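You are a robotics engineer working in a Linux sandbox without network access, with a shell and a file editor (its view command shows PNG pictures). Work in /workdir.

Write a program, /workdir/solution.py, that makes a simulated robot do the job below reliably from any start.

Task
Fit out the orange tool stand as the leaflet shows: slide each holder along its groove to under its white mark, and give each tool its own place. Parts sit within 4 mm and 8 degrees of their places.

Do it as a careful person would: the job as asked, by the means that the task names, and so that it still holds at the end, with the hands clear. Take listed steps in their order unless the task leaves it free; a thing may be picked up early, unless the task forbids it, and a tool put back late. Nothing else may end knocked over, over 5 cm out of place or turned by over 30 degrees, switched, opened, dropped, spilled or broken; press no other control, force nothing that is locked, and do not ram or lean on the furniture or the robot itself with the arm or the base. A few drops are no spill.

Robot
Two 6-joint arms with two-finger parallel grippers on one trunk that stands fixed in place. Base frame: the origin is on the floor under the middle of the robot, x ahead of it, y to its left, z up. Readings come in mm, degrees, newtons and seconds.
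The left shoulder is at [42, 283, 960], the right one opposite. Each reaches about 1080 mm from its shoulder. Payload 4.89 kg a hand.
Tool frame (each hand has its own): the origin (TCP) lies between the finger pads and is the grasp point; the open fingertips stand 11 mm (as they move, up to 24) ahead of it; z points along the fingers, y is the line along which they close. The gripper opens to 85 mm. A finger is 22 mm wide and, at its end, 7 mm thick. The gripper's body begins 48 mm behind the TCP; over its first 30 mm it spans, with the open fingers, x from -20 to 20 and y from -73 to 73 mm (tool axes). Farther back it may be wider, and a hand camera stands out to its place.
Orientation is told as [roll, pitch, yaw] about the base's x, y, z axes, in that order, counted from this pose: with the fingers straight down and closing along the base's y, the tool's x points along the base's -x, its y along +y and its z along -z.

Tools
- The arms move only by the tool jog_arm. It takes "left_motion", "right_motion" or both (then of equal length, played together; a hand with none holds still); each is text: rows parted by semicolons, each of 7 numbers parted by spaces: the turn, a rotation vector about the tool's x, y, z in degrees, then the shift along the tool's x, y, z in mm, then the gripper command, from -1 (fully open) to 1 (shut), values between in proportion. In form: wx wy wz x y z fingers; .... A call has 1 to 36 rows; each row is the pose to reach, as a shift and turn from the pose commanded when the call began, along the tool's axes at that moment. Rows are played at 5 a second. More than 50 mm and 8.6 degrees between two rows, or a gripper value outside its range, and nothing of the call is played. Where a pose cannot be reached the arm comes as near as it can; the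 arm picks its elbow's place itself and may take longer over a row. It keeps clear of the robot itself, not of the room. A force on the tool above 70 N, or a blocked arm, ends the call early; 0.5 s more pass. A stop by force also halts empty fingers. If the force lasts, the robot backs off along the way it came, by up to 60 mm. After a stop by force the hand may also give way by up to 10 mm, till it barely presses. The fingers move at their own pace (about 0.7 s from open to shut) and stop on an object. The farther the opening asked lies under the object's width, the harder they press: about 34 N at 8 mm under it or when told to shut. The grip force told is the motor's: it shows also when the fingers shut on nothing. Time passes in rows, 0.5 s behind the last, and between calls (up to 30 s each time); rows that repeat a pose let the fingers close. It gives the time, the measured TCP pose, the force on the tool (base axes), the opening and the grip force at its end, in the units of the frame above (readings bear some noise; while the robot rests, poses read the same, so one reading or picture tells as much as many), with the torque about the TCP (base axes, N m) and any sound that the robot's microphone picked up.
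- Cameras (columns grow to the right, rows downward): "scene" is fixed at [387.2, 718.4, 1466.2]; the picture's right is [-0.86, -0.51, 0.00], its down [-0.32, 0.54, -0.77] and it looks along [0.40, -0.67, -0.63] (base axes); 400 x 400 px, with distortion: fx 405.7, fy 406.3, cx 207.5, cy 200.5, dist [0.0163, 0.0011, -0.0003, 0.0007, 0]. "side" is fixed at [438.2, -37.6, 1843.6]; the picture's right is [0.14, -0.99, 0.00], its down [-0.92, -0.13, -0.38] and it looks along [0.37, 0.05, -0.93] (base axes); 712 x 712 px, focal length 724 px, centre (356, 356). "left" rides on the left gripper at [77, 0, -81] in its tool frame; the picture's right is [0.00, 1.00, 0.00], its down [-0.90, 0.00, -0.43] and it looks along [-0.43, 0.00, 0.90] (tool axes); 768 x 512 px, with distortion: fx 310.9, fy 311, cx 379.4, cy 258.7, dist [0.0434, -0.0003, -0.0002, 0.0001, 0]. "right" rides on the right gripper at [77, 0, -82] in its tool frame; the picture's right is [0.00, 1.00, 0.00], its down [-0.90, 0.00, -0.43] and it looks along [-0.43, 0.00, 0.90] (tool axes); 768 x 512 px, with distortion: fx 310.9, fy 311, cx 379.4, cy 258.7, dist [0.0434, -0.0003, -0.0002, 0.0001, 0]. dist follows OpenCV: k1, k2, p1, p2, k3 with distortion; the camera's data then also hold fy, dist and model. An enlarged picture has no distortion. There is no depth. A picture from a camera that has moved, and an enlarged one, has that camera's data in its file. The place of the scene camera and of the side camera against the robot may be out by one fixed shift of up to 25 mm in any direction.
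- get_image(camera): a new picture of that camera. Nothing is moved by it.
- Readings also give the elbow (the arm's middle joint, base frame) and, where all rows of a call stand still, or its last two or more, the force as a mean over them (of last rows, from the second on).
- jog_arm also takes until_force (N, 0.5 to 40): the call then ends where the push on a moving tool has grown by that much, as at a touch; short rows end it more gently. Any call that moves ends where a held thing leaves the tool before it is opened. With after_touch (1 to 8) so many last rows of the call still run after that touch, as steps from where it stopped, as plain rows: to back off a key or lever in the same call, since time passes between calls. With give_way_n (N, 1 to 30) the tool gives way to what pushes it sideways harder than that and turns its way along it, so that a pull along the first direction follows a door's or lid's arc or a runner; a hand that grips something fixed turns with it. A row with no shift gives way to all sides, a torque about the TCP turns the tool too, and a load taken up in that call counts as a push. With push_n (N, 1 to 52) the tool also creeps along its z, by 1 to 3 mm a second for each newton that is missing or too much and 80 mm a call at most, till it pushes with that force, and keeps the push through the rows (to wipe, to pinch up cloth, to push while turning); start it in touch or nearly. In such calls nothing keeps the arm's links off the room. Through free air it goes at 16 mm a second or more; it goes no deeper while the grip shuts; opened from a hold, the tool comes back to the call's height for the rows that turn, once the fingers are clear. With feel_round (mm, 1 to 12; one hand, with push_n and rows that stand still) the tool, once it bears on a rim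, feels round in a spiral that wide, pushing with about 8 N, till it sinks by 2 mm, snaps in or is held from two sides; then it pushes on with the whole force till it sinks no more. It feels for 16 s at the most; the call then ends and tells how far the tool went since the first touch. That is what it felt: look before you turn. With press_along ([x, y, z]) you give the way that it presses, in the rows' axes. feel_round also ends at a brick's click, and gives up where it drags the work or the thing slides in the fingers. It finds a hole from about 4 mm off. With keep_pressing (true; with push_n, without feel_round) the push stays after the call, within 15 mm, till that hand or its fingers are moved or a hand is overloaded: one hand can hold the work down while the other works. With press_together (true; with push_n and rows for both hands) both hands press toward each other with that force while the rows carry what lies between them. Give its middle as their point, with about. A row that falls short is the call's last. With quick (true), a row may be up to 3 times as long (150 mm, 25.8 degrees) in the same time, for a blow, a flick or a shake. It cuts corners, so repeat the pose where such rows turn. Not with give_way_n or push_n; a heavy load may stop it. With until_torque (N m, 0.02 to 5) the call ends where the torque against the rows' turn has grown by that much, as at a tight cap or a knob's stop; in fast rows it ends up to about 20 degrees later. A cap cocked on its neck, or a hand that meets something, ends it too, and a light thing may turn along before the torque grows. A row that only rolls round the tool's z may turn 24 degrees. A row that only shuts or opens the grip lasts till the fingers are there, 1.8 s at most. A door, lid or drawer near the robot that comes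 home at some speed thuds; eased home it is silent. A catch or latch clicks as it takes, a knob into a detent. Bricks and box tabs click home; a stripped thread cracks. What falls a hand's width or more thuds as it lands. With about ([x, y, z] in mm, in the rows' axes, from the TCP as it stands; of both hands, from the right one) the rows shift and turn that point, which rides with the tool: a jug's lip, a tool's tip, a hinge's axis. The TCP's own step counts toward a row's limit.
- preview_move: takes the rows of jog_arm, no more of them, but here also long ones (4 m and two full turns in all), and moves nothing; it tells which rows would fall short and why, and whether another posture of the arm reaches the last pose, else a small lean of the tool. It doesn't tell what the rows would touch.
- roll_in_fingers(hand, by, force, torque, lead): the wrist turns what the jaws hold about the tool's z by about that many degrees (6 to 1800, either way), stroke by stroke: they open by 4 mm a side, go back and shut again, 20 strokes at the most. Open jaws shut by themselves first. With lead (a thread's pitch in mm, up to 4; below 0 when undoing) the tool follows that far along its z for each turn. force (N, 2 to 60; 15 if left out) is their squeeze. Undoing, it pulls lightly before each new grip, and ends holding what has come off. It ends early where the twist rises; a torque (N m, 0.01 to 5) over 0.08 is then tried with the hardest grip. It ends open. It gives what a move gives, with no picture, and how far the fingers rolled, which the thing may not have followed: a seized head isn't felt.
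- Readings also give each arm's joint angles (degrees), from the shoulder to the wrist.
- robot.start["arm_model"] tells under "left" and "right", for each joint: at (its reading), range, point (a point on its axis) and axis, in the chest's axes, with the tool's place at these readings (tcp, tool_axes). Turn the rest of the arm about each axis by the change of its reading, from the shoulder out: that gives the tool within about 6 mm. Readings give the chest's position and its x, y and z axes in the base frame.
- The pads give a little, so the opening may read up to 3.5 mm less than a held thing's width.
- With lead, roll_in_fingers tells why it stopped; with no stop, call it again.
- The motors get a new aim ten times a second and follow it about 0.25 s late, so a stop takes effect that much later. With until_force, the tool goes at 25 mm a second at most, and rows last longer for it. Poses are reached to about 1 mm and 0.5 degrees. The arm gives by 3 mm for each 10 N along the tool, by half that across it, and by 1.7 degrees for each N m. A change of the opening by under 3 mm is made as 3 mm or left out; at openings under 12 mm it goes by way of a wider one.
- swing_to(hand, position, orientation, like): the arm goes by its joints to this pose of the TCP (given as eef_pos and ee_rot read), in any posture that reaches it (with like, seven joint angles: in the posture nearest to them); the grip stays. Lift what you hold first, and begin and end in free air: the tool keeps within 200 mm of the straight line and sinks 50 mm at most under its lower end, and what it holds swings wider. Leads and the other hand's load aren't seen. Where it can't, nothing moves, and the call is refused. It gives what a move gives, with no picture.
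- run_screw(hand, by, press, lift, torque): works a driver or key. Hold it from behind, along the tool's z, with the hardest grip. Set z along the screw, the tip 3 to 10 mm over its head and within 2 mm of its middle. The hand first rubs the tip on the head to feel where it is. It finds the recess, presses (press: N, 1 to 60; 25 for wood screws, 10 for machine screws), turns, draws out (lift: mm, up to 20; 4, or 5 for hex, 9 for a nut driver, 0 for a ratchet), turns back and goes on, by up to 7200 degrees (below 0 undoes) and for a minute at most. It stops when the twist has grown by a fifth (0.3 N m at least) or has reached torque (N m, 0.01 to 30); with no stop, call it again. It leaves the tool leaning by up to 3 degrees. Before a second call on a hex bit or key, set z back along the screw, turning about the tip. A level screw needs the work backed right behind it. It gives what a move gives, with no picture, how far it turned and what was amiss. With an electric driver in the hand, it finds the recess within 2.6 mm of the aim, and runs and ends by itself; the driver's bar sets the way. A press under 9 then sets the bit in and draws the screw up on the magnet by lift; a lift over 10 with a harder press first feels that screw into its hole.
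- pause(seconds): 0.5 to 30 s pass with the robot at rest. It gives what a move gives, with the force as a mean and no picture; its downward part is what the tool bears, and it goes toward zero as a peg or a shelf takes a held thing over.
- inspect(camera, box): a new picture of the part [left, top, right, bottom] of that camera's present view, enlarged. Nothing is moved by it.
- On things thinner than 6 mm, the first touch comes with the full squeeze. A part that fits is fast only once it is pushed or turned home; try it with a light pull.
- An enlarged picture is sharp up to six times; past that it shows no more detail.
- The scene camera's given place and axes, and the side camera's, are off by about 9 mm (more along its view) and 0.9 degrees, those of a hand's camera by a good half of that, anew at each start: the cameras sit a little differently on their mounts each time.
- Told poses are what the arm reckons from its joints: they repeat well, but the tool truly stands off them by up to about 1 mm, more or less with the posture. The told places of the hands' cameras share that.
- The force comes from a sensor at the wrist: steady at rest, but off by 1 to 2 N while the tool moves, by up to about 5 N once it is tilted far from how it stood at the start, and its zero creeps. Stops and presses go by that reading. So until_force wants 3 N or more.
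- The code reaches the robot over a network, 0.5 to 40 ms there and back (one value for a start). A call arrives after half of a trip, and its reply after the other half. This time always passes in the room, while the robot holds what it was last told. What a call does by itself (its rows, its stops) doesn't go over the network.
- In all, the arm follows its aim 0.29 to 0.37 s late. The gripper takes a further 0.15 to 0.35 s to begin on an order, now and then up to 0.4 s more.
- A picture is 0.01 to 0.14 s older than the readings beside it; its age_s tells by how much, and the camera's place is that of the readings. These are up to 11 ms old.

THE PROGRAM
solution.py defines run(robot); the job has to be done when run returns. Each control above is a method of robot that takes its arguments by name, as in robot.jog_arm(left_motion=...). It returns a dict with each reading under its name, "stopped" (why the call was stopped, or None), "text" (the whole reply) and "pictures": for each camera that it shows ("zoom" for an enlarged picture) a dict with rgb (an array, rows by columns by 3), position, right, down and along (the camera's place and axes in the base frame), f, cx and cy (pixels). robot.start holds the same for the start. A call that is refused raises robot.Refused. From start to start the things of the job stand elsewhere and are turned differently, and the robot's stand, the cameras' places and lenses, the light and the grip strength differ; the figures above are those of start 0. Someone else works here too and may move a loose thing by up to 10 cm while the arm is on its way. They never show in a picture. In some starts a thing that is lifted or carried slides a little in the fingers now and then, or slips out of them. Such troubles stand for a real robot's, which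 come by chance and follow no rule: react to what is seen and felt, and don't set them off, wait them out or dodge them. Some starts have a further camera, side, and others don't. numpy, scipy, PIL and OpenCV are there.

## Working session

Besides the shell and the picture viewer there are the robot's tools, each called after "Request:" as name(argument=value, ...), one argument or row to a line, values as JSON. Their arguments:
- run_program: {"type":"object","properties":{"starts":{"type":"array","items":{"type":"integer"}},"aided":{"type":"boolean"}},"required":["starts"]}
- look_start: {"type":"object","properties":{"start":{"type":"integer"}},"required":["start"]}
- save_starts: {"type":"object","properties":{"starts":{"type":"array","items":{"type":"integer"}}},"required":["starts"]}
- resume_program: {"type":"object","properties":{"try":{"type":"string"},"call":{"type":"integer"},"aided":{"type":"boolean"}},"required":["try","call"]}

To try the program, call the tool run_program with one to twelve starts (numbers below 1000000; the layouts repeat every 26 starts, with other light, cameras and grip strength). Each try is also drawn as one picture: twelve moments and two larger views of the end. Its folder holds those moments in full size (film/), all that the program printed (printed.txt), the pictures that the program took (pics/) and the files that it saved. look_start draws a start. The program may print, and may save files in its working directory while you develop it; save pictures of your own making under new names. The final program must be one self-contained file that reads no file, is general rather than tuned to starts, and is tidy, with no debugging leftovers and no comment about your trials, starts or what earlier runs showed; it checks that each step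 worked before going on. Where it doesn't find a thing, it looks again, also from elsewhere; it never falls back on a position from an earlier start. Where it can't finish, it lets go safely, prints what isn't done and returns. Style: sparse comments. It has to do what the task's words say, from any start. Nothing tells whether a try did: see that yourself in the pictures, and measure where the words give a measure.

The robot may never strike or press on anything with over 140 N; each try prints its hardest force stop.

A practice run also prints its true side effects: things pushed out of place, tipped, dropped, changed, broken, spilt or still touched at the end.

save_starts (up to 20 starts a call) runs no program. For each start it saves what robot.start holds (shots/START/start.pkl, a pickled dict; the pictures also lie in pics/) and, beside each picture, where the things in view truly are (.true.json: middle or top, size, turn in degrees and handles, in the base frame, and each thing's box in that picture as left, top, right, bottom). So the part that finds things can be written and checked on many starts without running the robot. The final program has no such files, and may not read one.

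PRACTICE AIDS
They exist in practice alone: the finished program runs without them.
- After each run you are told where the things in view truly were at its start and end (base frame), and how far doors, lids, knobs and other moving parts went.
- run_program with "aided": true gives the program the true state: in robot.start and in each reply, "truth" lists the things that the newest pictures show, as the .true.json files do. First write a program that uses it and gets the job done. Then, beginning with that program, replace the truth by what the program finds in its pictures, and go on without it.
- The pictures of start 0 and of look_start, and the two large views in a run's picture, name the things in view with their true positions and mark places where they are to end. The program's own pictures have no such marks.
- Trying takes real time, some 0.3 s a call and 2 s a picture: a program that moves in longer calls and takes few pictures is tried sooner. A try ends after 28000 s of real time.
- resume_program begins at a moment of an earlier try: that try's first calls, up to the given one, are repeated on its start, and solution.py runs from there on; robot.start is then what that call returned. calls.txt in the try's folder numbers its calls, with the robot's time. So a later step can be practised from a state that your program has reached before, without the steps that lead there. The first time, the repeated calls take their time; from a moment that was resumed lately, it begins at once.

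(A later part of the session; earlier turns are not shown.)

```bash
cd /workdir; cat src/h_shop.py src/i_plan.py
```

```text
# ---------------------------------------------------------------- looking

LIKELY = 0.29


def past_board(eyes, points):
    """Which lines of sight the board hides, all in the stand's frame."""
    hidden = False
    for x in 0, 18:
        a, b = eyes - x * EX, points - x * EX
        cross = a + (b - a) * (a[..., :1] / ((a - b)[..., :1] + 1e-9))
        hidden |= (a[..., 0] * b[..., 0] < 0) & (np.abs(cross[..., 1]) < BOARD_END + 8) & (cross[..., 2] < BOARD_TOP + 8)
    return hidden


class Workshop:
    """What is known of the bench, and how to learn more by looking."""

    def __init__(self, robot):
        self.rng = np.random.default_rng(1)
        self.left, self.right = self.arms = [Arm(robot, hand, self.rng) for hand in HANDS]
        self.left.other, self.right.other = self.right, self.left
        self.fixed = {name: Body(name, shape) for name, shape in furniture().items()}
        self.board = self.fixed["board"]
        self.parts = {name: Part(name, model) for kind, model in models().items()
                      for name in (("inner peg", "outer peg") if kind == "peg" else (kind,))}
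        self.unexplored = Body("unexplored bench", plain(box((-282, 411), (-451, 960), (0, 115))))

    def bodies(self, *but):
        everything = [*self.fixed.values(), *self.parts.values(), self.unexplored]
        return [body for body in everything if body.T is not None and body not in but]

    def park(self, arm):
        if not arm.parked:
            arm.travel(arm.rest, self.bodies())

    def roomy(self, arm, q, opening):
        return gaps(arm.balls(q[None], opening), self.bodies()).min() > 7

    def go(self, arm, q, opening=None):
        """Parks the other arm and travels to q; a load stays over the bench. Empty fingers take on the opening."""
        def over_bench(places):
            return np.all(apply(inv(self.board.T), places)[:, :2] > BENCH_LOW + 20, axis=1)

        self.park(arm.other)
        if opening is not None and (opening < arm.asked or self.roomy(arm, arm.q, opening)):
            arm.asked = opening
        arm.travel(q, self.bodies(arm.load), over_bench if arm.load else None)
        if opening is not None and arm.asked != opening:
            arm.grip(opening)

    def vantage(self, arms, points, need, distance, used=(), along=(0.2, 0, -1), spread=(0.5, 0.5, 0), count=4000):
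        """The gain, arm and joint angles from which a camera sees the most of the points, from a new side."""
        rng = self.rng
        target = points[rng.choice(len(points), count, p=need / need.sum())]
        along = unit(rng.normal(along, spread, (count, 3)))
        right = unit(np.cross(rng.normal(size=(count, 3)), along))
        eyes = target - along * distance * rng.uniform(0.85, 1.3, (count, 1))
        cameras = np.tile(np.eye(4), (count, 1, 1))
        cameras[:, :3] = np.stack([right, np.cross(along, right), along, eyes], axis=-1)
        cameras = cameras @ turn(EX, -12)
        options = []
        for arm in arms:
            q = joints(arm.hand, cameras @ inv(CAMERA))
            index = np.flatnonzero(~np.isnan(q[:, 0]))[:3000]
            local = apply(inv(cameras[index]), points)
            x, y = local[..., 0] / local[..., 2], local[..., 1] / local[..., 2]
            seen = (local[..., 2] > 0) & (np.abs(x) < 1.0) & (y > -0.68) & (y < 0.15)
            seen &= ~past_board(apply(inv(self.board.T), eyes[index])[:, None], apply(inv(self.board.T), points))
            gain = (seen * worth(eyes[index, None] - points, distance)) @ need
            gain *= np.exp(-norm((q[index] - arm.q) * STRIDE) / 3000) * (1 - 0.5 * strain(q[index]))
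            for view in used:
                gain *= np.clip(norm(eyes[index] - view.T[:3, 3]) / (0.5 * distance), 0.1, 1)
            options += [(g, arm, q[i]) for g, i in zip(gain, index) if g > 0]
        options.sort(key=lambda option: -option[0])
        for gain, arm, q in options[:300]:
            balls = arm.balls(q[None], WIDE_OPEN)
            if min(gaps(balls, self.bodies()).min(), arm.own_gap(balls, arm.other.rest)[0]) > 18:
                return gain, arm, q
        return 0, None, None

    def view_of(self, point, used, distance=220):
        """A picture of a point on the bench from a new side, in a list that is empty if there is no such side."""
        for scale in 1, 1.5, 2.2:
            _, arm, q = self.vantage(self.arms, point[None], np.ones(1), scale * distance, used, spread=(scale / 2, scale, 0),
                                     count=40000)
            if arm:
                self.go(arm, q, WIDE_OPEN)
                return [arm.look()]
        return []

    def locate_stand(self):
        views = []
        for pitch, yaw in (-35, -12), (-20, 15), (-45, -35):
            for arm in self.arms:
                T = shift(540, 270 * arm.side, 1150) @ turn(EZ, yaw * arm.side) @ turn(EY, pitch) @ FINGERS_DOWN
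                arm.asked = WIDE_OPEN
                arm.travel(joints(arm.hand, T)[0], [])
            views += [arm.look() for arm in self.arms]
            self.board.T = find_stand(views, self.rng)
            if self.calibrate(views):
                return views
        raise Trouble("the orange stand is not to be seen")

    def calibrate(self, views):
        found = calibrate(views, self.board, self.fixed["feet"].shape, [arm.mount for arm in self.arms])
        for body in self.fixed.values():
            body.T = self.board.T
        return found

    def bench_points(self, spacing, centre=None, radius=np.inf):
        x, y = np.meshgrid(np.arange(BENCH_LOW[0] + 10, BENCH_HIGH[0], spacing), np.arange(BENCH_LOW[1] + 10, 560, spacing))
        points = np.c_[x.ravel(), y.ravel(), np.zeros(x.size)]
        points = apply(self.board.T, points[self.board.shape.distance(points + 15 * EZ) > 5])
        return points if centre is None else points[norm((points - centre)[:, :2]) < radius]

    def search(self, views, centre=None, radius=np.inf):
        screens = [self.fixed[name] for name in ("board", "posts", "block", "clamp post", "shelf")]
        return Search(views, self.bench_points(4.5, centre, radius), self.bench_points(20), screens)

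    def explore(self, arms, points, need, used, distance=300):
        """Takes a picture of the points that need it most, and lessens their need."""
        gain, arm, q = self.vantage(arms, points + 15 * EZ, need, distance, used)
        if gain < 0.004 * len(points):
            return []
        self.go(arm, q, WIDE_OPEN)
        view = arm.look()
        need *= 1 - 0.6 * worth(view.T[:3, 3] - points, distance) * view.shows(points + 15 * EZ, [self.board])
        return [view]

    def survey(self):
        """Finds the stand, then the parts."""
        views = self.locate_stand()
        self.unexplored.T = self.board.T
        points = self.bench_points(35)
        x, y = apply(inv(self.board.T), points)[:, :2].T
        close = []
        for arm in self.arms:
            need = np.where((x < 0) | (y > 0), 1.0, 0.5) * np.clip(0.5 + arm.side * y / 200, 0, 1)
            for _ in range(5):
                close += self.explore([arm], points, need, close)
        views += close
        self.calibrate(views)
        for looks in self.behind_board, self.fill_in, self.fill_in, self.fill_in, None:
            search = self.search(views)
            for part in self.parts.values():
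                if part.T is None:
                    score, T = search.find(part.model, self.bodies(self.unexplored))
                    part.T = T if score > LIKELY else None
            if looks is None or all(part.T is not None for part in self.parts.values()):
                break
            looks(views)
        self.unexplored.T = None

    def behind_board(self, views):
        """Adds pictures along the back of the board."""
        for y in 150, -150, 0:
            views += self.view_of(apply(self.board.T, (34, y, 40)), views, 260)

    def fill_in(self, views):
        """Adds pictures of what the others show least."""
        points = self.bench_points(35)
        need = np.exp(-3 * sum(worth(view.T[:3, 3] - points, 300) * view.shows(points + 15 * EZ, [self.board]) for view in views))
        for _ in range(2):
            views += self.explore(self.arms, points, need, views)

    def seek(self, part):
        """Looks for a part that is not where it was: first near there, then all over the bench."""
        views = []
        for centre, radius, looks in [(part.last_seen, 150, 3)] * (part.last_seen is not None) + [(None, np.inf, 10)]:
            points = self.bench_points(30, centre, radius)
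            need = np.ones(len(points))
            for k in range(looks if len(points) else 0):
                views += self.explore(self.arms, points, need, views)
                if k == 4:
                    self.behind_board(views)
                score, T = self.search(views, centre, radius).find(part.model, self.bodies(part), fallen=True)
                if score > LIKELY:
                    middle = apply(T, part.shape.middle)
                    closer = self.view_of(middle, views)
                    views += closer
                    score, T = self.search(views, middle, 60).find(part.model, self.bodies(part), fallen=True)
                    if score > LIKELY and self.search(closer or views, middle, 60).judge(part.model, T, self.bodies(part))[0] > LIKELY - 0.05:
                        part.T = T
                        return
        part.last_seen = None
        raise Stuck(f"the {part.name} is not to be found")

    def lose(self, part):
        part.last_seen, part.T, part.placed = part.middle, None, False

    def confirm(self, view, target):
        """Brings the loose parts in a view up to date. Raises Moved if the target or another one has been moved."""
        changed = []
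        for part in [part for part in self.bodies() if isinstance(part, Part) and not part.placed]:
            others, T, tilt = self.bodies(part), part.T, 0.5 if part.upright else 3
            if part is not target and norm(part.middle - view.T[:3, 3]) > 330:
                continue
            freedom = freedoms((tilt, tilt, 3), (3, 3, 0.4))
            fit = Fit([view], part.shape, T, freedom, others)
            if part is not target and (fit.seen < 40 or fit.agreement > 0.35):
                continue
            search = self.search([view], part.middle, 125)
            here = search.judge(part.model, fit.T, others)[0]
            score, elsewhere = search.find(part.model, others)
            rival = Fit([view], part.shape, elsewhere, freedom, others) if score > max(1.2 * here, LIKELY) else fit
            if rival.agreement > fit.agreement + 0.05:
                part.T = rival.T
            elif part is target and here < LIKELY - 0.08 and fit.agreement < 0.4:
                self.lose(part)
                raise Moved(f"the {part.name} is gone")
            elif part is target:
                part.T = fit.T
            if max(part.off(T)) > 6:
                changed.append(part.name)
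        if changed:
            raise Moved(f"the {changed[0]} has moved")

    def sight_load(self, arm, view):
        """Measures how the load sits in the fingers."""
        part, pads = arm.load, apply(inv(arm.hold), (fingertip(arm.opening) - 12) * EZ)
        freedom, others = freedoms((1.5, 6, 1.5), (4, 0.7, 4), arm.T), self.bodies(part)

        def fit(x=0, z=0, degrees=0):
            T = arm.T @ shift(x, 0, z) @ turn(EY, degrees) @ arm.hold
            return Fit([view], part.shape, T, freedom, others, (2.5, 1.0, 0.5, 0.3), pads)

        best = fit()
        if best.agreement < 0.5:
            trials = [fit(*start) for start in itertools.product((-6, 0, 6), (-3, 4, 11), (-12, 0, 12))]
            best = max(trials + [best], key=lambda trial: trial.agreement + 0.05 * (trial is best))
        if best.agreement > 0.25:
            arm.hold = inv(arm.T) @ best.T
        part.T = arm.T @ arm.hold

    def sight_board(self, view, near):
        """The board's pose as this picture shows it, the truest near a point."""
        fit = Fit([view], self.board.shape, self.board.T, freedoms((0.1, 0.1, 0.15), (1, 1, 1)), self.bodies(self.board),
                  (1.5, 0.7, 0.4), apply(inv(self.board.T), near))
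        return fit.T if fit.agreement > 0.4 else self.board.T

    def sight_holder(self, view, holder, near):
        """The pose of a hung holder as this picture shows it, or None. What is on the holder moves with it."""
        board, others = self.sight_board(view, near), self.bodies(holder, *holder.contents)
        y = (inv(self.board.T) @ holder.T)[1, 3]

        def fit(offset):
            contents = [Body(part.name, part.shape, shift(offset * board[:3, 1]) @ part.T) for part in holder.contents]
            return Fit([view], holder.shape, board @ hung(holder.name, y + offset),
                       freedoms((0.15, 0.4, 0.2), (0.3, 3, 0.3), board), others + contents, (2.5, 1, 0.5))

        best = fit(0)
        if best.agreement < 0.65 and best.seen > 30:
            best = max([best, *map(fit, range(-48, 49, 8))], key=lambda trial: trial.agreement + 0.05 * (trial is best))
        if best.agreement < 0.45 or best.seen < 30:
            return None
        holder.move(self.board.T @ hung(holder.name, (inv(board) @ best.T)[1, 3]))
        return best.T


# ---------------------------------------------------------------- choosing a grasp

BACK, CLEAR = 60.0, 32.0


class Rating:
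    """The cost of each of many ways for the tool, and the loose parts that block it. tools has a row for each
    station of the ways; at the last one the fingers open and draw back. carried are the load's gaps to the bodies."""

    def __init__(self, shop, arm, part, tools, closed, opened, back, carried=FAR, margin=4):
        self.bodies, stations = shop.bodies(part), len(tools)
        loose = np.array([isinstance(body, Part) and not body.placed and body.name != "disc" for body in self.bodies])
        self.tools = np.concatenate([tools, [tools[-1] @ shift(0, 0, -d) for d in (0, 0.4 * back, back)]])
        q = self.q = joints(arm.hand, self.tools).reshape(*self.tools.shape[:2], 6)
        live = np.all(np.abs(np.diff(q, axis=0)) < 40, axis=(0, 2))
        gap, self.promise = np.full((len(live), len(loose)), FAR), np.where(live, 0.0, -np.inf)
        np.minimum(gap, carried, out=gap)
        for k in dict.fromkeys([stations, stations - 1, len(q) - 1, *range(len(q))]):
            index = np.flatnonzero(live)
            balls = arm.balls(q[k, index], np.broadcast_to(closed if k < stations else opened, live.shape)[index])
            balls[:, np.r_[:33, -9:0], 3] += margin
            gap[index] = np.minimum(gap[index], gaps(balls, self.bodies))
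            least = gap[index][:, ~loose].min(axis=1)
            if k in (0, stations - 1, len(q) - 1):
                least = np.minimum(least, arm.own_gap(balls, arm.other.rest) + margin + 2)
            live[index] = least > 2
            self.promise[index] += np.minimum(least, 2) + 30 * live[index]
        self.blocked = (gap < 3) & loose
        tight = 3 * np.clip(1 - gap / [6 if body.name == "bench" else 14 for body in self.bodies], 0, 1) ** 2
        self.cost = np.where(live, tight.sum(axis=1) + 6 * self.blocked.sum(axis=1) + 3 * strain(q).max(axis=0) ** 2, np.inf)

    def blockers(self, index):
        return [body for body, blocked in zip(self.bodies, self.blocked[index]) if blocked]


def lifts(T):
    return np.array([shift(0, 0, z) @ T for z in (50, 25, 0)])


class Options:
    """The best way to use each of a part's grasps along a path, among the part's symmetries."""

    def __init__(self, shop, arm, part, path, back, carried=FAR, wanted=None):
        T, width, _ = part.model.grasps
        self.wanted = np.arange(len(T)) if wanted is None else np.flatnonzero(wanted)
        self.count = len(part.model.symmetries)
        self.hands = (part.model.symmetries @ T[self.wanted, None]).reshape(-1, 4, 4)
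        width = np.repeat(width[self.wanted], self.count)
        self.rating = Rating(shop, arm, part, path[:, None] @ self.hands, width, width + SPARE, back, carried)
        self.cost = np.full(len(T), np.inf)
        self.cost[self.wanted] = self.rating.cost.reshape(-1, self.count).min(axis=1)

    def best(self, grasp):
        first = np.searchsorted(self.wanted, grasp) * self.count
        return first + np.argmin(self.rating.cost[first:first + self.count])


class Pick:
    """How an arm takes a part: hand is the tool's pose in the part's frame, hold the part's in the tool's once the
    fingers have shut, away the poses that lift it out, swept the balls that must stay clear."""

    def __init__(self, arm, part, cost, hand, hold, width, ratings):
        self.arm, self.part, self.cost, self.hand, self.hold, self.width = arm, part, cost, hand, hold, width
        rating, index = ratings[0]
        self.start, self.away = rating.q[-1, index], inv(rating.tools[-3, index]) @ rating.tools[-5::-1, index]
        self.blockers = list(dict.fromkeys(body for rating, index in ratings for body in rating.blockers(index)))
        self.q = np.vstack([rating.q[:, index] for rating, index in ratings])

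    @property
    def swept(self):
        return self.arm.balls(self.q, self.width + SPARE, moved(self.hold, self.part.model.balls)).reshape(-1, 4)


def cheapest(picks):
    return min(picks, key=lambda pick: pick.cost, default=None)


def direct_pick(shop, part, T, places, failed=()):
    """The best grasp of a part lying at T that also suits its place, given each arm's options there."""
    grasps, width, own = part.model.grasps
    picks = []
    for arm, place in zip(shop.arms, places):
        pick = Options(shop, arm, part, lifts(T), BACK, wanted=place.cost < np.inf)
        cost = own + pick.cost + place.cost + 0.3 * arm.parked + shunned(failed, arm, grasps)
        k = np.argmin(cost)
        if cost[k] < np.inf:
            i = pick.best(k)
            ratings = [(pick.rating, i), (place.rating, place.best(k))]
            picks.append(Pick(arm, part, cost[k], pick.hands[i], inv(pick.hands[i]), width[k], ratings))
    return cheapest(picks)


def shunned(failed, arm, hands):
    """A cost for the tool poses that are turned much like those of picks that failed."""
    return sum(1.5 * (np.einsum("sij,nij->ns", (pick.part.model.symmetries @ pick.hand)[:, :3, :3], hands[:, :3, :3])
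                      .max(axis=1) > 2.9) for pick in failed if pick.arm is arm)


def any_pick(shop, part, failed=()):
    """The best grasp by which a part can be taken from where it is, if need be a skewed one, and set down again."""
    model, rng, picks = part.model, shop.rng, []
    grasps, width, own = model.grasps
    down = -model.rests[0][2, :3] @ model.symmetries[:, :3, :3]
    steep = np.max(np.einsum("sj,nj->ns", down, grasps[:, :3, 2]) - np.abs(down @ grasps[:, :3, 1].T).T, axis=1)
    own = own + 12 * np.maximum(0.6 - steep, 0)
    limit = np.array([16, 8, 16, 4, 0, 3.0])
    for arm in shop.arms:
        count = 60000
        k, spin = rng.integers(len(grasps), size=count), rng.integers(len(model.symmetries), size=count)
        skew = limit * rng.uniform(-1, 1, (count, 6)) * (rng.random((count, 1)) < 0.8)
        for _ in range(5):
            square = model.symmetries[spin] @ grasps[k]
            hands = square @ twists(skew)
            keep = np.flatnonzero(~np.isnan(joints(arm.hand, part.T @ hands)[:, 0]) & ((part.T @ hands)[:, 2, 2] < -0.2))[:2500]
            fingers = moved(hands[keep], gripper(width[k[keep]] + SPARE))
            keep = keep[np.min(part.shape.distance(fingers[..., :3]) - fingers[..., 3], axis=1) > 0.5]
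            if not len(keep):
                break
            k, spin, skew, square, hands = k[keep], spin[keep], skew[keep], square[keep], hands[keep]
            lifted = shift(0, 0, 20) @ part.T @ hands
            tools = np.array([lifted @ shift(0, 0, -BACK), lifted, part.T @ hands])
            rating = Rating(shop, arm, part, tools, width[k], width[k] + SPARE, BACK, margin=1)
            cost = rating.cost + own[k] + (norm(skew[:, :3] * (1, 0, 0.7)) / 8) ** 2 + shunned(failed, arm, hands)
            order = np.lexsort((-rating.promise, cost))[:25]
            i = order[0]
            if cost[i] < np.inf:
                hold = inv(square[i] @ twists(skew[i:i + 1] * (0, 1, 0, 1, 0, 1))[0])
                picks.append(Pick(arm, part, cost[i], hands[i], hold, width[k[i]], [(rating, i)]))
            if cost[i] < 3:
                break
            order = np.tile(order, 40)
            k, spin = k[order], spin[order]
            skew = np.clip(skew[order] + 0.2 * limit * rng.normal(size=(len(order), 6)), -limit, limit)
    return cheapest(picks)
```

```bash
cd /workdir; cat src/j_job.py
```

```text
# ---------------------------------------------------------------- the steps of the leaflet

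class Step:
    """A part, its support, its place in the support's frame and the poses in that frame that lead there."""

    def __init__(self, part, support, place, way):
        self.part, self.support, self.place, self.way = part, support, place, np.array(way)
        self.failed, self.trouble = [], None

    @property
    def goal(self):
        return self.support.T @ self.place

    @property
    def path(self):
        return self.support.T @ self.way

    def carried(self, shop):
        bodies = shop.bodies(self.part)
        gap = gaps(moved(self.path, self.part.model.balls), bodies).min(axis=0)
        return np.where([body is self.support for body in bodies], FAR, gap)

    def options(self, shop):
        return [Options(shop, arm, self.part, self.path, CLEAR, self.carried(shop)) for arm in shop.arms]

    def sight(self, shop, arm):
        """Looks at the load and its support. Returns what gives the tool's pose for the part's in the support's frame."""
        view = arm.look()
        shop.sight_load(arm, view)
        support, hand = self.sight_support(shop, view), inv(arm.hold)
        return lambda local: support @ local @ hand

    def error(self):
        """How far the part's middle is from its place, in the support's axes."""
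        return apply(inv(self.support.T), self.part.middle) - apply(self.place, self.part.shape.middle)

    def correction(self):
        """The point of the part to push, the way to push it and the fingers' opening, if it needs that."""
        return None


class Hang(Step):
    """A holder enters its groove at one end of the board, tipped back a little, which gives it the most play.
    If it can only be held for so far, it is pushed for the rest."""

    def __init__(self, part, board, side, tongue_width, flank, held_for=np.inf):
        mark, self.groove = MARKS[part.name]
        self.side, self.flank, self.mouth = side, np.array(flank, float), side * (BOARD_END + tongue_width / 2)
        self.depth = min(held_for, abs(self.mouth - mark))
        way = [shift(-35, 0, 20) @ self.entered(-10), self.entered(-10)]
        way += [self.entered(d) for d in np.linspace(0, self.depth, int(self.depth / 40) + 2)]
        super().__init__(part, board, hung(part.name, mark), way)

    def entered(self, depth):
        return shift(-0.9, self.mouth - self.side * depth, self.groove + 1.3) @ turn(EY, 3) @ shift(0, 0, -NECK)

    def sight_support(self, shop, view):
        return shop.sight_board(view, self.part.middle)

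    def deliver(self, shop, arm):
        along = -self.side * self.support.T[:3, 1]
        arm.line(self.sight(shop, arm)(self.entered(-10)), 8, until_force=6)
        for x, z in (0, 0), (0, 0), (0, 3), (0, -3), (-2, 0):
            tool = self.sight(shop, arm)
            arm.reach(tool(shift(x, 0, z) @ self.entered(-4)))
            arm.feel(along)
            if self.progress(arm, tool) > 12 and self.runs_true(shop, arm):
                tool = self.sight(shop, arm)
                for _ in range(4):
                    if abs(self.depth - self.progress(arm, tool)) > 1:
                        arm.line(shift((self.depth - self.progress(arm, tool)) * along) @ arm.aim, 5, until_force=12)
                if self.progress(arm, tool) > 30:
                    return
            arm.line(shift((-10 - self.progress(arm, tool)) * along) @ arm.aim, 5)
        arm.line(shift(-35, 0, 20) @ arm.aim)
        raise Trouble(f"the {self.part.name} does not enter its groove")

    def progress(self, arm, tool):
        return -self.side * (arm.T[:3, 3] - tool(self.entered(0))[:3, 3]) @ self.support.T[:3, 1]

    def runs_true(self, shop, arm):
        """Whether the held holder lies level and in line with its groove."""
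        self.sight(shop, arm)
        local = inv(self.support.T) @ self.part.T
        x, _, z = apply(local, (0, 0, NECK))
        return abs(x + 1) < 4.5 and abs(z - self.groove - 1) < 6 and abs(local[2, 1]) < 0.15

    def find(self, shop, view):
        return shop.sight_holder(view, self.part, self.part.middle) is not None

    def correction(self):
        miss = self.error()[1]
        if abs(miss) > 1.8:
            return self.flank * (1, np.sign(miss), 1), -miss * self.support.T[:3, 1], 0


class Stow(Step):
    """A part goes on a holder."""

    def __init__(self, part, holder, place, way):
        super().__init__(part, holder, place, way)
        holder.tenants.append(part)

    def sight_support(self, shop, view):
        T = shop.sight_holder(view, self.support, self.part.middle)
        return shop.sight_board(view, self.part.middle) @ inv(shop.board.T) @ self.support.T if T is None else T

    def find(self, shop, view):
        support = self.sight_support(shop, view)
        starts = [inv(self.support.T) @ self.part.T, self.place]
        fits = [Fit([view], self.part.shape, support @ start, self.freedom, shop.bodies(self.part)) for start in starts]
        fit = max(fits, key=lambda fit: fit.agreement)
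        if fit.agreement > 0.4 and fit.seen > 25:
            self.part.T = self.support.T @ inv(support) @ fit.T
            return True


class Lower(Stow):
    """A part goes straight down into its holder, by so far, until it is felt to stand."""

    freedom = freedoms((1, 1, 1.5), (0.7, 0.7, 0.4))

    def __init__(self, part, holder, place, depth):
        self.depth = depth
        super().__init__(part, holder, place, [shift(0, 0, z) @ place for z in np.linspace(depth + 14, 0, 4)])

    def deliver(self, shop, arm):
        for x, y in (0, 0), (0, 0), (2, 0), (-2, 0), (0, 2), (0, -2):
            tool = self.sight(shop, arm)
            arm.reach(tool(shift(x, y, self.depth + 6) @ self.place))
            if arm.line(tool(shift(x, y, self.depth - 8) @ self.place), 1.5, until_force=3):
                arm.line(tool(shift(0, 0, 4) @ self.place), 5, until_force=5)
                free = arm.line(tool(shift(0, 0, -6) @ self.place), 1, until_force=3)
                if not free and (arm.T[:3, 3] - tool(self.place)[:3, 3])[2] < 4:
                    return
            arm.line(tool(self.way[0]), 15)
        raise Trouble(f"the {self.part.name} does not go in")


class Loop(Stow):
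    """A ring goes over a peg. If it has to be let go early, it is pushed for the rest."""

    freedom = freedoms((1, 2.5, 2.5), (2.5, 0.7, 0.7))

    def __init__(self, part, peg, bore, middle, let_go):
        def at(x, drop=0):
            return shift(x, 0, PEG_HEIGHT - drop) @ turn(EY, -90)

        way = [at(-95), at(-67), at(let_go), at(let_go, bore - 6)]
        super().__init__(part, peg, at(middle, bore - 7), way)

    def deliver(self, shop, arm):
        tool = self.sight(shop, arm)
        arm.reach(tool(self.way[0]))
        for local in self.way[1:-1]:
            if not arm.line(tool(local), 4, until_force=4):
                arm.line(tool(self.way[0]))
                raise Trouble(f"the {self.part.name} catches on its peg")
        arm.line(tool(self.way[-1]), 2, until_force=3)

    def correction(self):
        miss = self.error()[0]
        if miss < -2:
            front = -self.support.T[:3, 0] * self.part.shape.high[2] + 10 * EZ
            return front @ self.part.T[:3, :3], -miss * self.support.T[:3, 0], 40


def leaflet(parts, board):
    def in_rack(rack, names, level, depths):
        return [Lower(parts[name], parts[rack], shift(HOLE_DEPTH, y, level), depth)
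                for name, y, depth in zip(names, (-HOLE_PITCH, 0, HOLE_PITCH), depths)]

    return [Hang(parts["pocket"], board, -1, 50, (-20, 31, 16)),
            Lower(parts["cork block"], parts["pocket"], shift(-22.8, 0, 37.6), 28),
            Hang(parts["walnut rack"], board, 1, 70, (-20, 56, 14), 55),
            *in_rack("walnut rack", ("gold centre", "black centre", "silver centre"), 27.7 - 40, (40, 40, 40)),
            Hang(parts["beech rack"], board, 1, 70, (-20, 56, 11), 55),
            *in_rack("beech rack", ("blue tool", "green tool", "red tool"), 21.7, (85, 75, 60)),
            Hang(parts["inner peg"], board, -1, 34, (-20, 6.5, PEG_HEIGHT)),
            Hang(parts["outer peg"], board, -1, 34, (-20, 6.5, PEG_HEIGHT)),
            Loop(parts["tape"], parts["outer peg"], 25, -18.2, -18.2),
            Loop(parts["disc"], parts["inner peg"], 13, -12.2, -42)]


# ---------------------------------------------------------------- the job

class Fitter(Workshop):
    def __init__(self, robot):
        super().__init__(robot)
        self.steps = leaflet(self.parts, self.board)
        self.step_of = {step.part: step for step in self.steps}
        self.lanes = Body("lanes", plain(box((-95, 70), (-325, 325), (0, 300)), box((0, 400), (-260, 260), (0, 300))))

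    @contextlib.contextmanager
    def turn_of(self, step):
        """Plans as if the steps before this one were done."""
        earlier = [(s, s.part.T) for s in self.steps[:self.steps.index(step)] if not s.part.placed]
        for s, _ in earlier:
            s.part.T, s.part.placed = s.goal, True
        try:
            yield
        finally:
            for s, T in earlier:
                s.part.T, s.part.placed = T, False

    def take(self, pick):
        arm, part, ready = pick.arm, pick.part, min(pick.width + SPARE, WIDE_OPEN)
        self.go(arm, pick.start, WIDE_OPEN if self.roomy(arm, pick.start, WIDE_OPEN) else ready)
        self.confirm(arm.look(), part)
        grasp = part.T @ pick.hand
        arm.asked = ready
        arm.line(grasp @ shift(0, 0, -BACK))
        arm.reach(grasp @ shift(0, 0, -0.7 * BACK))
        arm.line(grasp, 5, until_force=6)
        if apart(arm.T, grasp)[0] < 3.5:
            arm.grip(pick.width - 11)
            if pick.width - 6 < arm.opening < pick.width + 4:
                arm.load, arm.hold = part, pick.hold
                for away in pick.away:
                    arm.line(grasp @ away, 12)
                return
            arm.grip(ready)
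        arm.line(grasp @ shift(0, 0, -BACK), 15)
        raise Trouble(f"the fingers missed the {part.name}")

    def let_go(self, arm):
        part, arm.load = arm.load, None
        part.T = arm.T @ arm.hold
        arm.grip(arm.opening + SPARE)
        arm.line(arm.aim @ shift(0, 0, -CLEAR), 10)

    def set_down(self, arm, swept=np.zeros((0, 4))):
        """Puts the load on a free spot of the bench from which it can best be taken to its place."""
        part, step, count = arm.load, self.step_of[arm.load], 6000
        self.sight_load(arm, arm.look())
        self.lanes.T = self.board.T
        with self.turn_of(step):
            places = step.options(self)
        for rest in sorted(part.model.rests, key=lambda rest: angle(rest[2, :3], part.model.rests[0][2, :3])):
            low, high = BENCH_LOW + part.shape.radius + 12, (120, 500)
            spots = np.c_[np.zeros((count, 2)), self.rng.uniform(-180, 180, count), self.rng.uniform(low, high, (count, 2)), np.zeros(count)]
            spots = self.board.T @ twists(spots) @ rest @ part.model.symmetries[self.rng.integers(len(part.model.symmetries), size=count)]
            spots = spots[~np.isnan(joints(arm.hand, spots @ inv(arm.hold))[:, 0])][:1500]
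            balls = moved(spots, part.model.balls[::1 + len(part.model.balls) // 40] + (0, 0, 0, 25))
            room = gaps(balls, self.bodies(part, self.fixed["bench"]) + [self.lanes]).min(axis=1) + 25
            centres = apply(spots, [part.shape.middle])
            low = swept[swept[:, 2] - swept[:, 3] < self.board.T[2, 3] + 100]
            room = np.minimum(room, np.min(norm(centres - low[:, :3]) - low[:, 3], axis=1, initial=200) - part.shape.radius + 5)
            spots, room = spots[room > 10], room[room > 10]
            rating = Rating(self, arm, part, lifts(spots) @ inv(arm.hold), arm.opening, arm.opening + SPARE, CLEAR)
            cost = rating.cost + 3 * (1 - room / 55) ** 2 + 20 * rating.blocked.any(axis=1)
            best = []
            for i in np.argsort(cost + self.rng.uniform(0, 1, len(cost)))[:24]:
                if cost[i] < 20:
                    with self.turn_of(step):
                        onward = direct_pick(self, part, spots[i], places)
                    best.append((cost[i] + (onward.cost if onward else 40), i))
            if best:
                i = min(best)[1]
                self.go(arm, rating.q[0, i])
                self.sight_load(arm, arm.look())
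                seat = spots[i] @ inv(arm.hold)
                arm.line(shift(0, 0, 7) @ seat, 5, until_force=5)
                arm.line(shift(0, 0, -2) @ seat, 0.6, until_force=3)
                self.let_go(arm)
                part.T = spots[i]
                return
        raise Trouble(f"there is no room to put the {part.name} down")

    def move_aside(self, part, swept=np.zeros((0, 4)), depth=0):
        pick = any_pick(self, part, self.step_of[part].failed)
        if pick is None or depth > 2:
            raise Stuck(f"the {part.name} is out of reach")
        if pick.blockers:
            return self.move_aside(pick.blockers[0], np.vstack([swept, pick.swept]), depth + 1)
        self.attempt(pick)
        self.set_down(pick.arm, swept)

    def attempt(self, pick):
        try:
            self.take(pick)
        except Moved:
            raise
        except Trouble:
            self.step_of[pick.part].failed.append(pick)
            raise

    def fetch(self, step):
        """Takes the step's part in a way that suits its place, after moving it or what is in the way if need be."""
        for _ in range(8):
            for part in self.parts.values():
                if part.T is None and (part is step.part or part.last_seen is not None):
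                    self.seek(part)
            places = step.options(self)
            if min(place.cost.min() for place in places) == np.inf:
                break
            pick = direct_pick(self, step.part, step.part.T, places, step.failed)
            if pick is None:
                self.move_aside(step.part)
            elif pick.blockers:
                self.move_aside(pick.blockers[0], pick.swept)
            else:
                self.attempt(pick)
                return pick.arm
        raise Stuck(f"there is no way to take the {step.part.name} to its place")

    def bring(self, arm, step):
        """Carries the load to the start of its way."""
        hands = step.part.model.symmetries @ inv(arm.hold)
        rating = Rating(self, arm, step.part, step.path[:, None] @ hands, arm.opening, arm.opening + SPARE, CLEAR, step.carried(self))
        i = np.argmin(rating.cost)
        if rating.cost[i] == np.inf or rating.blocked[i].any():
            raise Trouble(f"the {step.part.name} is held the wrong way")
        arm.hold = inv(hands[i])
        self.go(arm, rating.q[0, i])

    def push(self, part, point, way, opening):
        """Pushes a point of a hung part along a way with the fingertips."""
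        along, length = unit(way), norm(way)
        turns = np.array([swing(EZ, along) @ turn(EZ, spin) @ turn(EY, tilt)
                          for spin in range(0, 360, 15) for tilt in range(-70, 71, 10)])
        edge = 11 * np.clip(3 * turns[:, :3, 0] @ along, -1, 1)[:, None] * EX + fingertip(opening) * EZ
        turns[:, :3, 3] = apply(part.T, point) - 25 * along - np.einsum("nij,nj->ni", turns[:, :3, :3], edge)
        for _ in range(8):
            balls = moved(inv(part.T) @ turns, gripper(opening))
            gap = part.shape.distance(balls[..., :3]) - balls[..., 3]
            turns[:, :3, 3] += gap.min(axis=1)[:, None] * along
        turns = turns[(gap[:, :PAD_BALLS].min(axis=1) < 0.2) & (gap[:, PAD_BALLS:].min(axis=1) > 3)]
        tools = np.array([shift(d * along) @ turns for d in np.linspace(-12, length, int(length / 40) + 2)])
        tools = np.concatenate([tools[:1] @ shift(0, 0, -CLEAR), tools])
        choices = []
        for arm in self.arms:
            rating = Rating(self, arm, part, tools, opening, opening, CLEAR)
            cost = rating.cost + 0.5 * arm.parked + (2 if opening else 0.5) * (1 - turns[:, :3, 2] @ along)
            cost += 20 * bool(opening) * turns[:, 2, 1] ** 2 + 20 * rating.blocked.any(axis=1)
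            choices.append((cost.min(), arm, rating, np.argmin(cost)))
        cost, arm, rating, i = min(choices, key=lambda choice: choice[0])
        if cost > 20:
            raise Trouble(f"there is no room to push the {part.name}")
        self.go(arm, rating.q[0, i], opening)
        arm.reach(tools[1, i])
        arm.line(shift((length + 12) * along) @ arm.aim, 4, until_force=12)
        gone = np.clip((arm.T[:3, 3] - turns[i, :3, 3]) @ along, 0, None)
        part.move(shift(gone * along) @ part.T)
        arm.line(shift(-6 * along) @ arm.aim)
        arm.line(arm.aim @ shift(0, 0, -CLEAR), 15)

    def faces(self, arm, step):
        """Whether the camera has a near view of the part, and one from the front unless it is far off its place."""
        camera = arm.T @ CAMERA
        x, y, z = apply(inv(camera), step.part.middle)
        sideways = abs(unit(step.part.middle - camera[:3, 3]) @ self.board.T[:3, 1])
        return z < 280 and abs(x) < 0.6 * z and -0.55 * z < y < 0.3 * z and (sideways < 0.55 or abs(step.error()[1]) > 10)

    def check(self, step):
        """Finds the part near where it was left on the stand, from more sides if need be."""
        part, views = step.part, []
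        arm = next((arm for arm in self.arms if self.faces(arm, step)), None)
        for _ in range(3):
            if views or arm is None:
                _, arm, q = self.vantage(self.arms, part.middle[None], np.ones(1), 190, views, (1, 0, -0.9), (0, 0.2, 0.3))
                if arm is None:
                    break
                self.go(arm, q, WIDE_OPEN)
            if arm.asked < WIDE_OPEN and self.roomy(arm, arm.q, WIDE_OPEN):
                arm.grip(WIDE_OPEN)
            views.append(arm.look())
            if step.find(self, views[-1]):
                return
        self.lose(part)
        raise Trouble(f"the {part.name} is not on the stand")

    def settle(self, step):
        """Checks a part on the stand and pushes it to its place if it is short of it."""
        self.check(step)
        for _ in range(4):
            if step.correction() is not None:
                self.push(step.part, *step.correction())
                self.check(step)
        distance, degrees = step.part.off(step.goal)
        if distance > 4 or degrees > 8:
            raise Trouble(f"the {step.part.name} is {distance:.0f} mm and {degrees:.0f} degrees off its place")

    def do(self, step):
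        part = step.part
        if not part.placed:
            arm = self.fetch(step)
            self.bring(arm, step)
            try:
                step.deliver(self, arm)
            except Dropped:
                part.T, arm.load = arm.T @ arm.hold, None
            if arm.load:
                self.let_go(arm)
            part.placed = True
        self.settle(step)

    def recover(self, trouble):
        """Frees the hands after a trouble."""
        for arm in self.arms:
            for _ in range(2):
                try:
                    if arm.load and not isinstance(trouble, Dropped):
                        self.set_down(arm)
                except Trouble as further:
                    trouble = further
            if arm.load:
                part = arm.load
                if not isinstance(trouble, Dropped):
                    arm.line(shift(0, 0, -400) @ arm.aim, 5, until_force=4)
                    self.let_go(arm)
                part.T, arm.load = arm.T @ arm.hold, None
                self.lose(part)

    def work(self, step):
        """Tries a step until it is done or patience is used up."""
        patience = 6
        while patience > 0 and (step.support is self.board or step.support.placed):
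            try:
                self.do(step)
                step.trouble = None
                return
            except Trouble as trouble:
                step.trouble, patience = trouble, patience - trouble.weight
                self.recover(trouble)
        step.trouble = step.trouble or f"the {step.support.name} is not up"

    def fit_out(self):
        """Does the steps in their order, then goes over them once more to see that all still holds."""
        self.survey()
        for step in self.steps + self.steps:
            self.work(step)
        for arm in self.arms:
            self.park(arm)
        for step in self.steps:
            if step.trouble:
                print(f"Not done: the {step.part.name}, because {step.trouble}.")


def run(robot):
    try:
        Fitter(robot).fit_out()
    except Trouble as trouble:
        print(f"The stand is not fitted out, because {trouble}.")
```

```bash
cd /workdir; cat src/e_vision.py src/f_search.py
```

```text
# ---------------------------------------------------------------- pictures

class View:
    """An undistorted picture, the tool's pose, the error of the camera's seat and the robot's balls before it."""

    def __init__(self, picture, tool, mount, balls):
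        self.rgb = np.ascontiguousarray(picture["rgb"], np.uint8)
        self.f, self.centre = float(picture["f"]), np.array([picture["cx"], picture["cy"]], float)
        self.tool, self.mount, self.balls, self.size = tool, mount, balls, np.array(self.rgb.shape[1::-1])
        r, g, b = cv2.split(16 * np.sqrt(cv2.GaussianBlur(self.rgb.astype(np.float32), (0, 0), 0.7) + 4))
        self.tone = cv2.merge([(r + 2 * g + b) / 4, 1.2 * (r - g), 0.8 * ((r + g) / 2 - b)])
        self.noise = np.median(norm(self.tone[2::4, ::4] - self.tone[:-2:4, ::4])) / 2

    @property
    def T(self):
        return self.tool @ CAMERA @ self.mount

    def project(self, points):
        local = apply(inv(self.T), points)
        return local[..., :2] / np.maximum(local[..., 2:], 1.0) * self.f + self.centre

    def shows(self, points, others=()):
        """Which points are in the picture and behind neither the robot nor the other bodies."""
        pixels, eye = self.project(points), self.T[:3, 3]
        seen = np.all((pixels > 4) & (pixels < self.size - 5), axis=1) & ((points - eye) @ self.T[:3, 2] > 20)
        seen[seen] = ~behind(self.balls, eye, points[seen])
        for body in others:
            back = inv(body.T)
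            seen[seen] = ~body.shape.hides(apply(back, eye), apply(back, points[seen]), 0.6)
        return seen


def behind(balls, eye, points):
    """Which points lie behind the balls."""
    centres = balls[:, :3] - eye
    length = norm(points - eye)[:, None]
    along = (points - eye) / length @ centres.T
    inside = (balls[:, 3] + 0.8) ** 2 - norm(centres) ** 2 + along ** 2
    return np.any((inside > 0) & (along > 40) & (along < length), axis=1)


def sample(image, pixels):
    flat = pixels.reshape(-1, 2).astype(np.float32)
    padded = np.resize(flat, (len(flat) // 1024 + 1, 1024, 2))
    values = cv2.remap(image, padded, None, cv2.INTER_LINEAR, borderMode=cv2.BORDER_REPLICATE)
    return values.reshape(-1, *image.shape[2:])[:len(flat)].reshape(pixels.shape[:-1] + image.shape[2:])


class Match:
    """The picture edges that lie near the edges of a posed shape."""

    def __init__(self, view, shape, T, others, reach):
        self.view = view
        index = shape.visible(apply(inv(T), view.T[:3, 3]))
        index = index[view.shows(apply(T, shape.points[index]), others)]
        world = apply(T, shape.points[index])
        pixels = view.project(world)
        tangent = view.project(world + shape.along[index] @ T[:3, :3].T) - pixels
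        scale = view.f / np.maximum(norm(world - view.T[:3, 3]), 1)
        keep = norm(tangent) > 0.15 * scale
        self.index, self.points, self.pixels = index[keep], shape.points[index[keep]], pixels[keep]
        self.weight = (shape.weight[index] * np.minimum(norm(tangent) / scale, 1))[keep]
        if not keep.any():
            return
        self.scale = np.median(scale)
        tangent = unit(tangent[keep])
        self.normal = tangent[:, ::-1] * (1, -1)
        half = int(np.clip(reach * self.scale, 3, 45)) + 2
        steps = np.arange(-half, half + 1)
        line = self.pixels[:, None] + steps[None, :, None] * self.normal[:, None]
        profile = sum(sample(view.tone, line + k * tangent[:, None]) for k in (-3, -1.5, 0, 1.5, 3)) / 5
        change = (profile[:, 2:] - profile[:, :-2]) / 2
        slope = np.maximum(-change[..., 1], 0) if shape.orange else norm(change)
        before, here, after = slope[:, :-2], slope[:, 1:-1], slope[:, 2:]
        peak = np.where((here >= before) & (here > after), here, 0)
        fine = 0.5 * (before - after) / np.minimum(before - 2 * here + after, -1e-6)
        best = np.argsort(-peak, axis=1)[:, :5]
        self.offset = np.take_along_axis(steps[2:-2] + np.clip(fine, -0.5, 0.5), best, 1)
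        floor = 6.0 if shape.orange else max(1.5 * view.noise, 1.2)
        contrast = np.maximum(np.take_along_axis(peak, best, 1) / floor - 0.6, 0) ** 2
        self.strength = contrast / (1 + contrast)

    def pull(self, points, spread):
        """Per sample: the way to the likeliest edge in pixels, the trust in it and how well it fits."""
        gone = np.sum((self.view.project(points) - self.pixels) * self.normal, axis=1)
        miss = self.offset - gone[:, None]
        chance = self.strength * np.exp(-0.5 * (miss / max(spread * self.scale, 0.8)) ** 2)
        total = chance.sum(axis=1) + 1e-9
        return (chance * miss).sum(axis=1) / total, self.weight * total / (total + 0.15), chance.max(axis=1)

    def equations(self, T, centre, spread):
        """Normal equations for a twist of the shape about centre."""
        points, camera = apply(T, self.points), self.view.T
        miss, trust, _ = self.pull(points, spread)
        local = apply(inv(camera), points)
        slope = np.c_[self.normal, -np.sum(self.normal * local[:, :2], axis=1) / local[:, 2]]
        slope = slope * (self.view.f / local[:, 2:]) @ camera[:3, :3].T
        J = np.c_[np.cross(points - centre, slope), slope]
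        trust = trust / (1 + (0.3 * self.scale) ** 2)
        return J.T @ (J * trust[:, None]), J.T @ (trust * miss)


def matches(views, shape, T, others, reach):
    found = [Match(view, shape, T, others, reach) for view in views]
    return [m for m in found if len(m.index) >= 6]


class Fit:
    """Moves a shape onto its edges. freedom has a column for each twist about the pivot that may happen.
    agreement is the share of the visible edges that the pictures confirm, seen their length in samples."""

    def __init__(self, views, shape, T, freedom, others=(), spreads=(3.0, 1.2, 0.5), pivot=None):
        state, self.information = np.zeros(freedom.shape[1]), np.zeros((6, 6))
        self.pivot = shape.middle if pivot is None else pivot
        for spread in spreads:
            found = matches(views, shape, T, others, 2.5 * spread)
            for _ in range(10 if found else 0):
                centre = apply(T, self.pivot)
                self.information, g = map(sum, zip(*(m.equations(T, centre, spread) for m in found)))
                H = freedom.T @ self.information @ freedom + np.eye(len(state))
                step = 1.3 * np.linalg.solve(H, freedom.T @ g - state)
                state, move = state + step, freedom @ step
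                T = shift(centre) @ twist(move) @ shift(-centre) @ T
                if norm(move[3:]) + shape.radius * norm(move[:3]) < 0.02 * spread:
                    break
        self.T, self.seen = T, sum(m.weight.sum() for m in found)
        self.agreement = sum(m.weight @ m.pull(apply(T, m.points), 0.5)[2] for m in found) / (self.seen + 3.0)


def freedoms(turns=(0, 0, 0), shifts=(0, 0, 0), frame=np.eye(4)):
    """Columns for Fit from the degrees and mm that are likely about and along a frame's axes."""
    return np.kron(np.eye(2), frame[:3, :3]) * np.r_[np.radians(turns), shifts]


# ---------------------------------------------------------------- finding the stand

def find_stand(views, rng):
    """The stand's rough pose: where its face covers the most orange and its surroundings the least."""
    y, z = np.meshgrid(np.arange(-240, 241, 20.0), [-12, 15, 35, 70, 110, 150, 190, 230, 255])
    points = np.c_[0 * y.ravel(), y.ravel(), z.ravel()]
    sign = np.where((np.abs(points[:, 1]) < BOARD_END) & (points[:, 2] > 0) & (points[:, 2] < BOARD_TOP), 1.0, -2.0)
    masks = []
    for view in views:
        r, g, b = cv2.split(cv2.GaussianBlur(view.rgb.astype(np.float32), (0, 0), 1) + 4)
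        mask = ((r > 1.5 * g) & (r > 3.6 * b) & (g > 1.4 * b) & (r > 60)).astype(np.float32)
        masks.append(cv2.GaussianBlur(np.pad(mask[1:-1, 1:-1], 1), (0, 0), 3))
    trials = rng.normal(size=(6000, 4)) * (130, 130, 25, 10) + (900, 0, 750, 0)
    for _ in range(12):
        T = np.tile(np.eye(4), (len(trials), 1, 1))
        T[:, :3, :3], T[:, :3, 3] = Rotation.from_euler("z", trials[:, 3:], degrees=True).as_matrix(), trials[:, :3]
        score = sum(sample(mask, view.project(apply(T, points))) @ sign for view, mask in zip(views, masks))
        best = trials[np.argsort(-score)[:40]]
        trials = rng.multivariate_normal(best.mean(0), 1.5 * np.cov(best.T) + 0.05 * np.eye(4), 600)
    return T[np.argmax(score)]


def finger_pads():
    face = outline((-10.3, 10.3), (-26.6, 9.5), 0, 1.9)[:, [0, 2, 1]]
    pads = Shape([Solid(np.vstack([face + 42.4 * side * EY, face + 49.9 * side * EY])) for side in (-1, 1)], spacing=1.5)
    pads.sharp[:] = False
    return pads


def calibrate(views, board, feet, mounts):
    """Fits the stand's pose and the cameras' true seats to the views of the stand and of the open fingers."""
    pads = finger_pads()
    for spreads in (8, 4, 2, 1), (2, 1, 0.5), (1, 0.5):
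        sightings = []
        for view in views:
            fit = Fit([view], board.shape, board.T, freedoms((1, 1, 1), (10, 10, 10)), spreads=spreads)
            if fit.seen > 120 and fit.agreement > 0.5:
                sightings.append((view, fit, None, (0.1, 0.5)))
        if {id(view.mount) for view, *_ in sightings} != set(map(id, mounts)):
            return False
        for view in views if spreads[0] <= 2 else ():
            fit = Fit([view], feet, board.T, freedoms((1, 1, 1), (5, 5, 5)), [board], spreads)
            if fit.seen > 40 and fit.agreement > 0.45:
                sightings.append((view, fit, None, (0.1, 0.5)))
            bare, tool = copy.copy(view), view.tool
            bare.balls = view.balls[:0]
            fit = Fit([bare], pads, tool, freedoms((0.3, 0.3, 0.3), (2, 2, 2)), spreads=spreads + (0.3,))
            if fit.agreement > 0.5:
                sightings.append((view, fit, tool, (0.3, 0.3)))
        terms = []
        for view, fit, tool, (degrees, mm) in sightings:
            doubt = np.linalg.inv(fit.information + 1e-6 * np.eye(6)) + np.diag([np.radians(degrees)] * 3 + [mm] * 3) ** 2
            terms.append((view, inv(view.T) @ fit.T, fit.pivot, tool, np.linalg.inv(np.linalg.cholesky(doubt))))

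        def misses(x):
            mounts[0][:], mounts[1][:], board.T = map(twist, x.reshape(3, 6))
            rows = [x[:12] / np.tile([0.009] * 3 + [5] * 3, 2), x[12:14] / 2e-4]
            for view, relative, pivot, tool, weight in terms:
                seen, T = view.T @ relative, board.T if tool is None else tool
                rows.append(weight @ np.r_[rotvec(seen @ inv(T)), apply(seen, pivot) - apply(T, pivot)])
            return np.concatenate(rows)

        start = np.concatenate([np.r_[rotvec(T), T[:3, 3]] for T in (*mounts, board.T)])
        misses(least_squares(misses, start, loss="cauchy", f_scale=3, x_scale=np.tile([0.003] * 3 + [1] * 3, 3)).x)
    return True


# ---------------------------------------------------------------- finding the parts

def worth(rays, distance):
    """How much a camera at the end of each ray tells: the most from near and from above."""
    length = norm(rays)
    return np.minimum(distance / length, 1) ** 1.5 * np.clip(rays[..., 2] / length / 0.8, 0, 1) ** 2


def bell(values, mean, spread):
    return np.exp(-0.5 * np.sum(((values - mean) / spread) ** 2, axis=-1)) / np.prod(spread)


class Search:
    """Looks for parts that rest at the cells, which are points on the bench."""

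    def __init__(self, views, cells, bench, screens):
        self.cells, self.screens, self.views, self.tints, self.grains, weights = cells, screens, [], [], [], []
        for view in views:
            weight = view.shows(cells + 25 * EZ, screens) * worth(view.T[:3, 3] - cells, 200)
            bare = bench[view.shows(bench, screens)]
            if len(bare) < 8 or not weight.any():
                continue
            r, g, b = cv2.split(np.log(cv2.GaussianBlur(view.rgb.astype(np.float32), (0, 0), 1) + 8))
            tint = cv2.merge([g, r - g, g - b])
            dx, dy = (cv2.Sobel(view.tone, -1, *order) for order in ((1, 0), (0, 1)))
            xx, yy, xy = (np.sum(a * b, axis=2) for a, b in ((dx, dx), (dy, dy), (dx, dy)))
            grain = cv2.merge([xx - yy, 2 * xy]) / (xx + yy + 9 * np.median(xx + yy) + 30)[..., None]
            self.views.append(view)
            self.tints.append(tint - np.median(sample(tint, view.project(bare)), axis=0))
            self.grains.append(cv2.GaussianBlur(grain, (0, 0), 1.6))
            weights.append(weight)
        weights = np.reshape(weights, (-1, len(cells)))
        self.cover = weights.sum(axis=0)
        weights *= weights > 0.3 * weights.max(axis=0, initial=0)
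        self.weights = weights / (weights.sum(axis=0) + 0.02)

    def colour(self, model, cells, points):
        """How well the pictures show the model's paint at points, which have a row for each of the cells."""
        score = np.zeros(points.shape[:-2])
        for view, tint, weight in zip(self.views, self.tints, self.weights[:, cells]):
            seen = sample(tint, view.project(points[weight > 0]))
            mine = bell(seen, *model.paint)
            share = (mine / (mine + bell(seen, (-0.1, 0.005, 0), (0.3, 0.035, 0.045)) + 10)).mean(axis=-1)
            score[weight > 0] += weight[weight > 0, None] * share
        return score

    def edges(self, model, cells, poses):
        """How well the pictures show the model's outline, for each of the cells and each of the poses there."""
        score = np.zeros((len(cells), len(poses)))
        points, along = model.outlines
        for view, grain, weight in zip(self.views, self.grains, self.weights[:, cells]):
            back, mine = inv(view.T), np.flatnonzero(weight)
            rays = unit(view.T[:3, 3] - self.cells[cells[mine]])
            places = apply(back, self.cells[cells[mine]]).astype(np.float32)
            for k, T in enumerate(poses if len(mine) else ()):
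                side = np.argmax(rays @ T[:3, :3] @ DIRECTIONS.T, axis=1)
                R = (back[:3, :3] @ T[:3, :3]).T.astype(np.float32)
                local = (points @ R + (back[:3, :3] @ T[:3, 3]).astype(np.float32))[side] + places[:, None]
                flat, tangent = local[..., :2] / local[..., 2:], (along @ R)[side]
                u, v = np.moveaxis(tangent[..., :2] - flat * tangent[..., 2:], -1, 0)
                seen = sample(grain, flat * view.f + view.centre)
                fit = (seen[..., 0] * (v * v - u * u) - seen[..., 1] * 2 * u * v) / (u * u + v * v + 1e-6)
                score[mine, k] += weight[mine] * fit.mean(axis=1)
        return score

    def guesses(self, model, rest, count):
        """The likeliest poses for one way of resting, apart from each other."""
        def turned(n):
            same = model.round and abs(rest[2, 2]) > 0.99
            return np.array([turn(EZ, 360 * k / n) @ rest for k in range(1 if same else n)])

        def colour(cells, poses):
            return self.colour(model, cells, self.cells[cells, None, None] + apply(poses, model.core))

        cells = np.arange(len(self.cells))
        cells = np.argsort(-colour(cells, turned(6)).max(axis=1))[:max(len(cells) // 12, 400)]
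        poses = turned(int(np.clip(model.shape.radius, 36, 60)))
        score = self.edges(model, cells, poses) * (0.15 + colour(cells, poses))
        found = []
        for _ in range(count):
            i, k = np.unravel_index(np.argmax(score), score.shape)
            if score[i, k] > 0:
                found.append((score[i, k], shift(self.cells[cells[i]]) @ poses[k]))
            near = norm(self.cells[cells] - self.cells[cells[i]]) < 15
            score[np.ix_(near, model.round | (poses[:, 0, :3] @ poses[k, 0, :3] > 0.85))] = 0
        return found

    def judge(self, model, T, others, loose=False):
        """Fits the model near a pose. Returns a score from 0 to 1 and the fitted pose."""
        cell = np.argmin(norm(self.cells - apply(T, model.core).mean(axis=0)))
        views = [self.views[i] for i in np.argsort(-self.weights[:, cell])[:5] if self.weights[i, cell] > 0]
        tilt = 4 if loose or model.propped else 0
        fit = Fit(views, model.shape, T, freedoms((tilt, tilt, 6), (5, 5, 2)), others)
        colour = self.colour(model, [cell], apply(fit.T, model.core)[None, None])[0, 0]
        return fit.agreement * (0.2 + 0.8 * colour), fit.T

    def find(self, model, others, fallen=False):
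        """Score and pose of the best match that is clear of the other bodies."""
        found = []
        for rest in model.rests if fallen else model.rests[:1]:
            found += [(score, T, rest is not model.rests[0]) for score, T in self.guesses(model, rest, 12)]
        found = [guess for guess in sorted(found, key=lambda guess: -guess[0]) if not overlaps(model, guess[1], others, 6)]
        found = [(*self.judge(model, T, others, loose), loose) for _, T, loose in found[:10 if fallen else 5]]
        found = [match for match in found if not overlaps(model, match[1], others, 6)]
        if not found:
            return 0, None
        score, T, loose = max(found, key=lambda match: match[0])
        nearby = [self.judge(model, shift(step) @ T, others, loose) for step in ring(4.5, 0, 4)]
        return max([(score, T)] + nearby, key=lambda match: match[0])


def overlaps(model, T, bodies, depth):
    return gaps(moved(T, model.balls)[None], [body for body in bodies if body.name not in ("disc stand", "feet")]).min() < -depth
```

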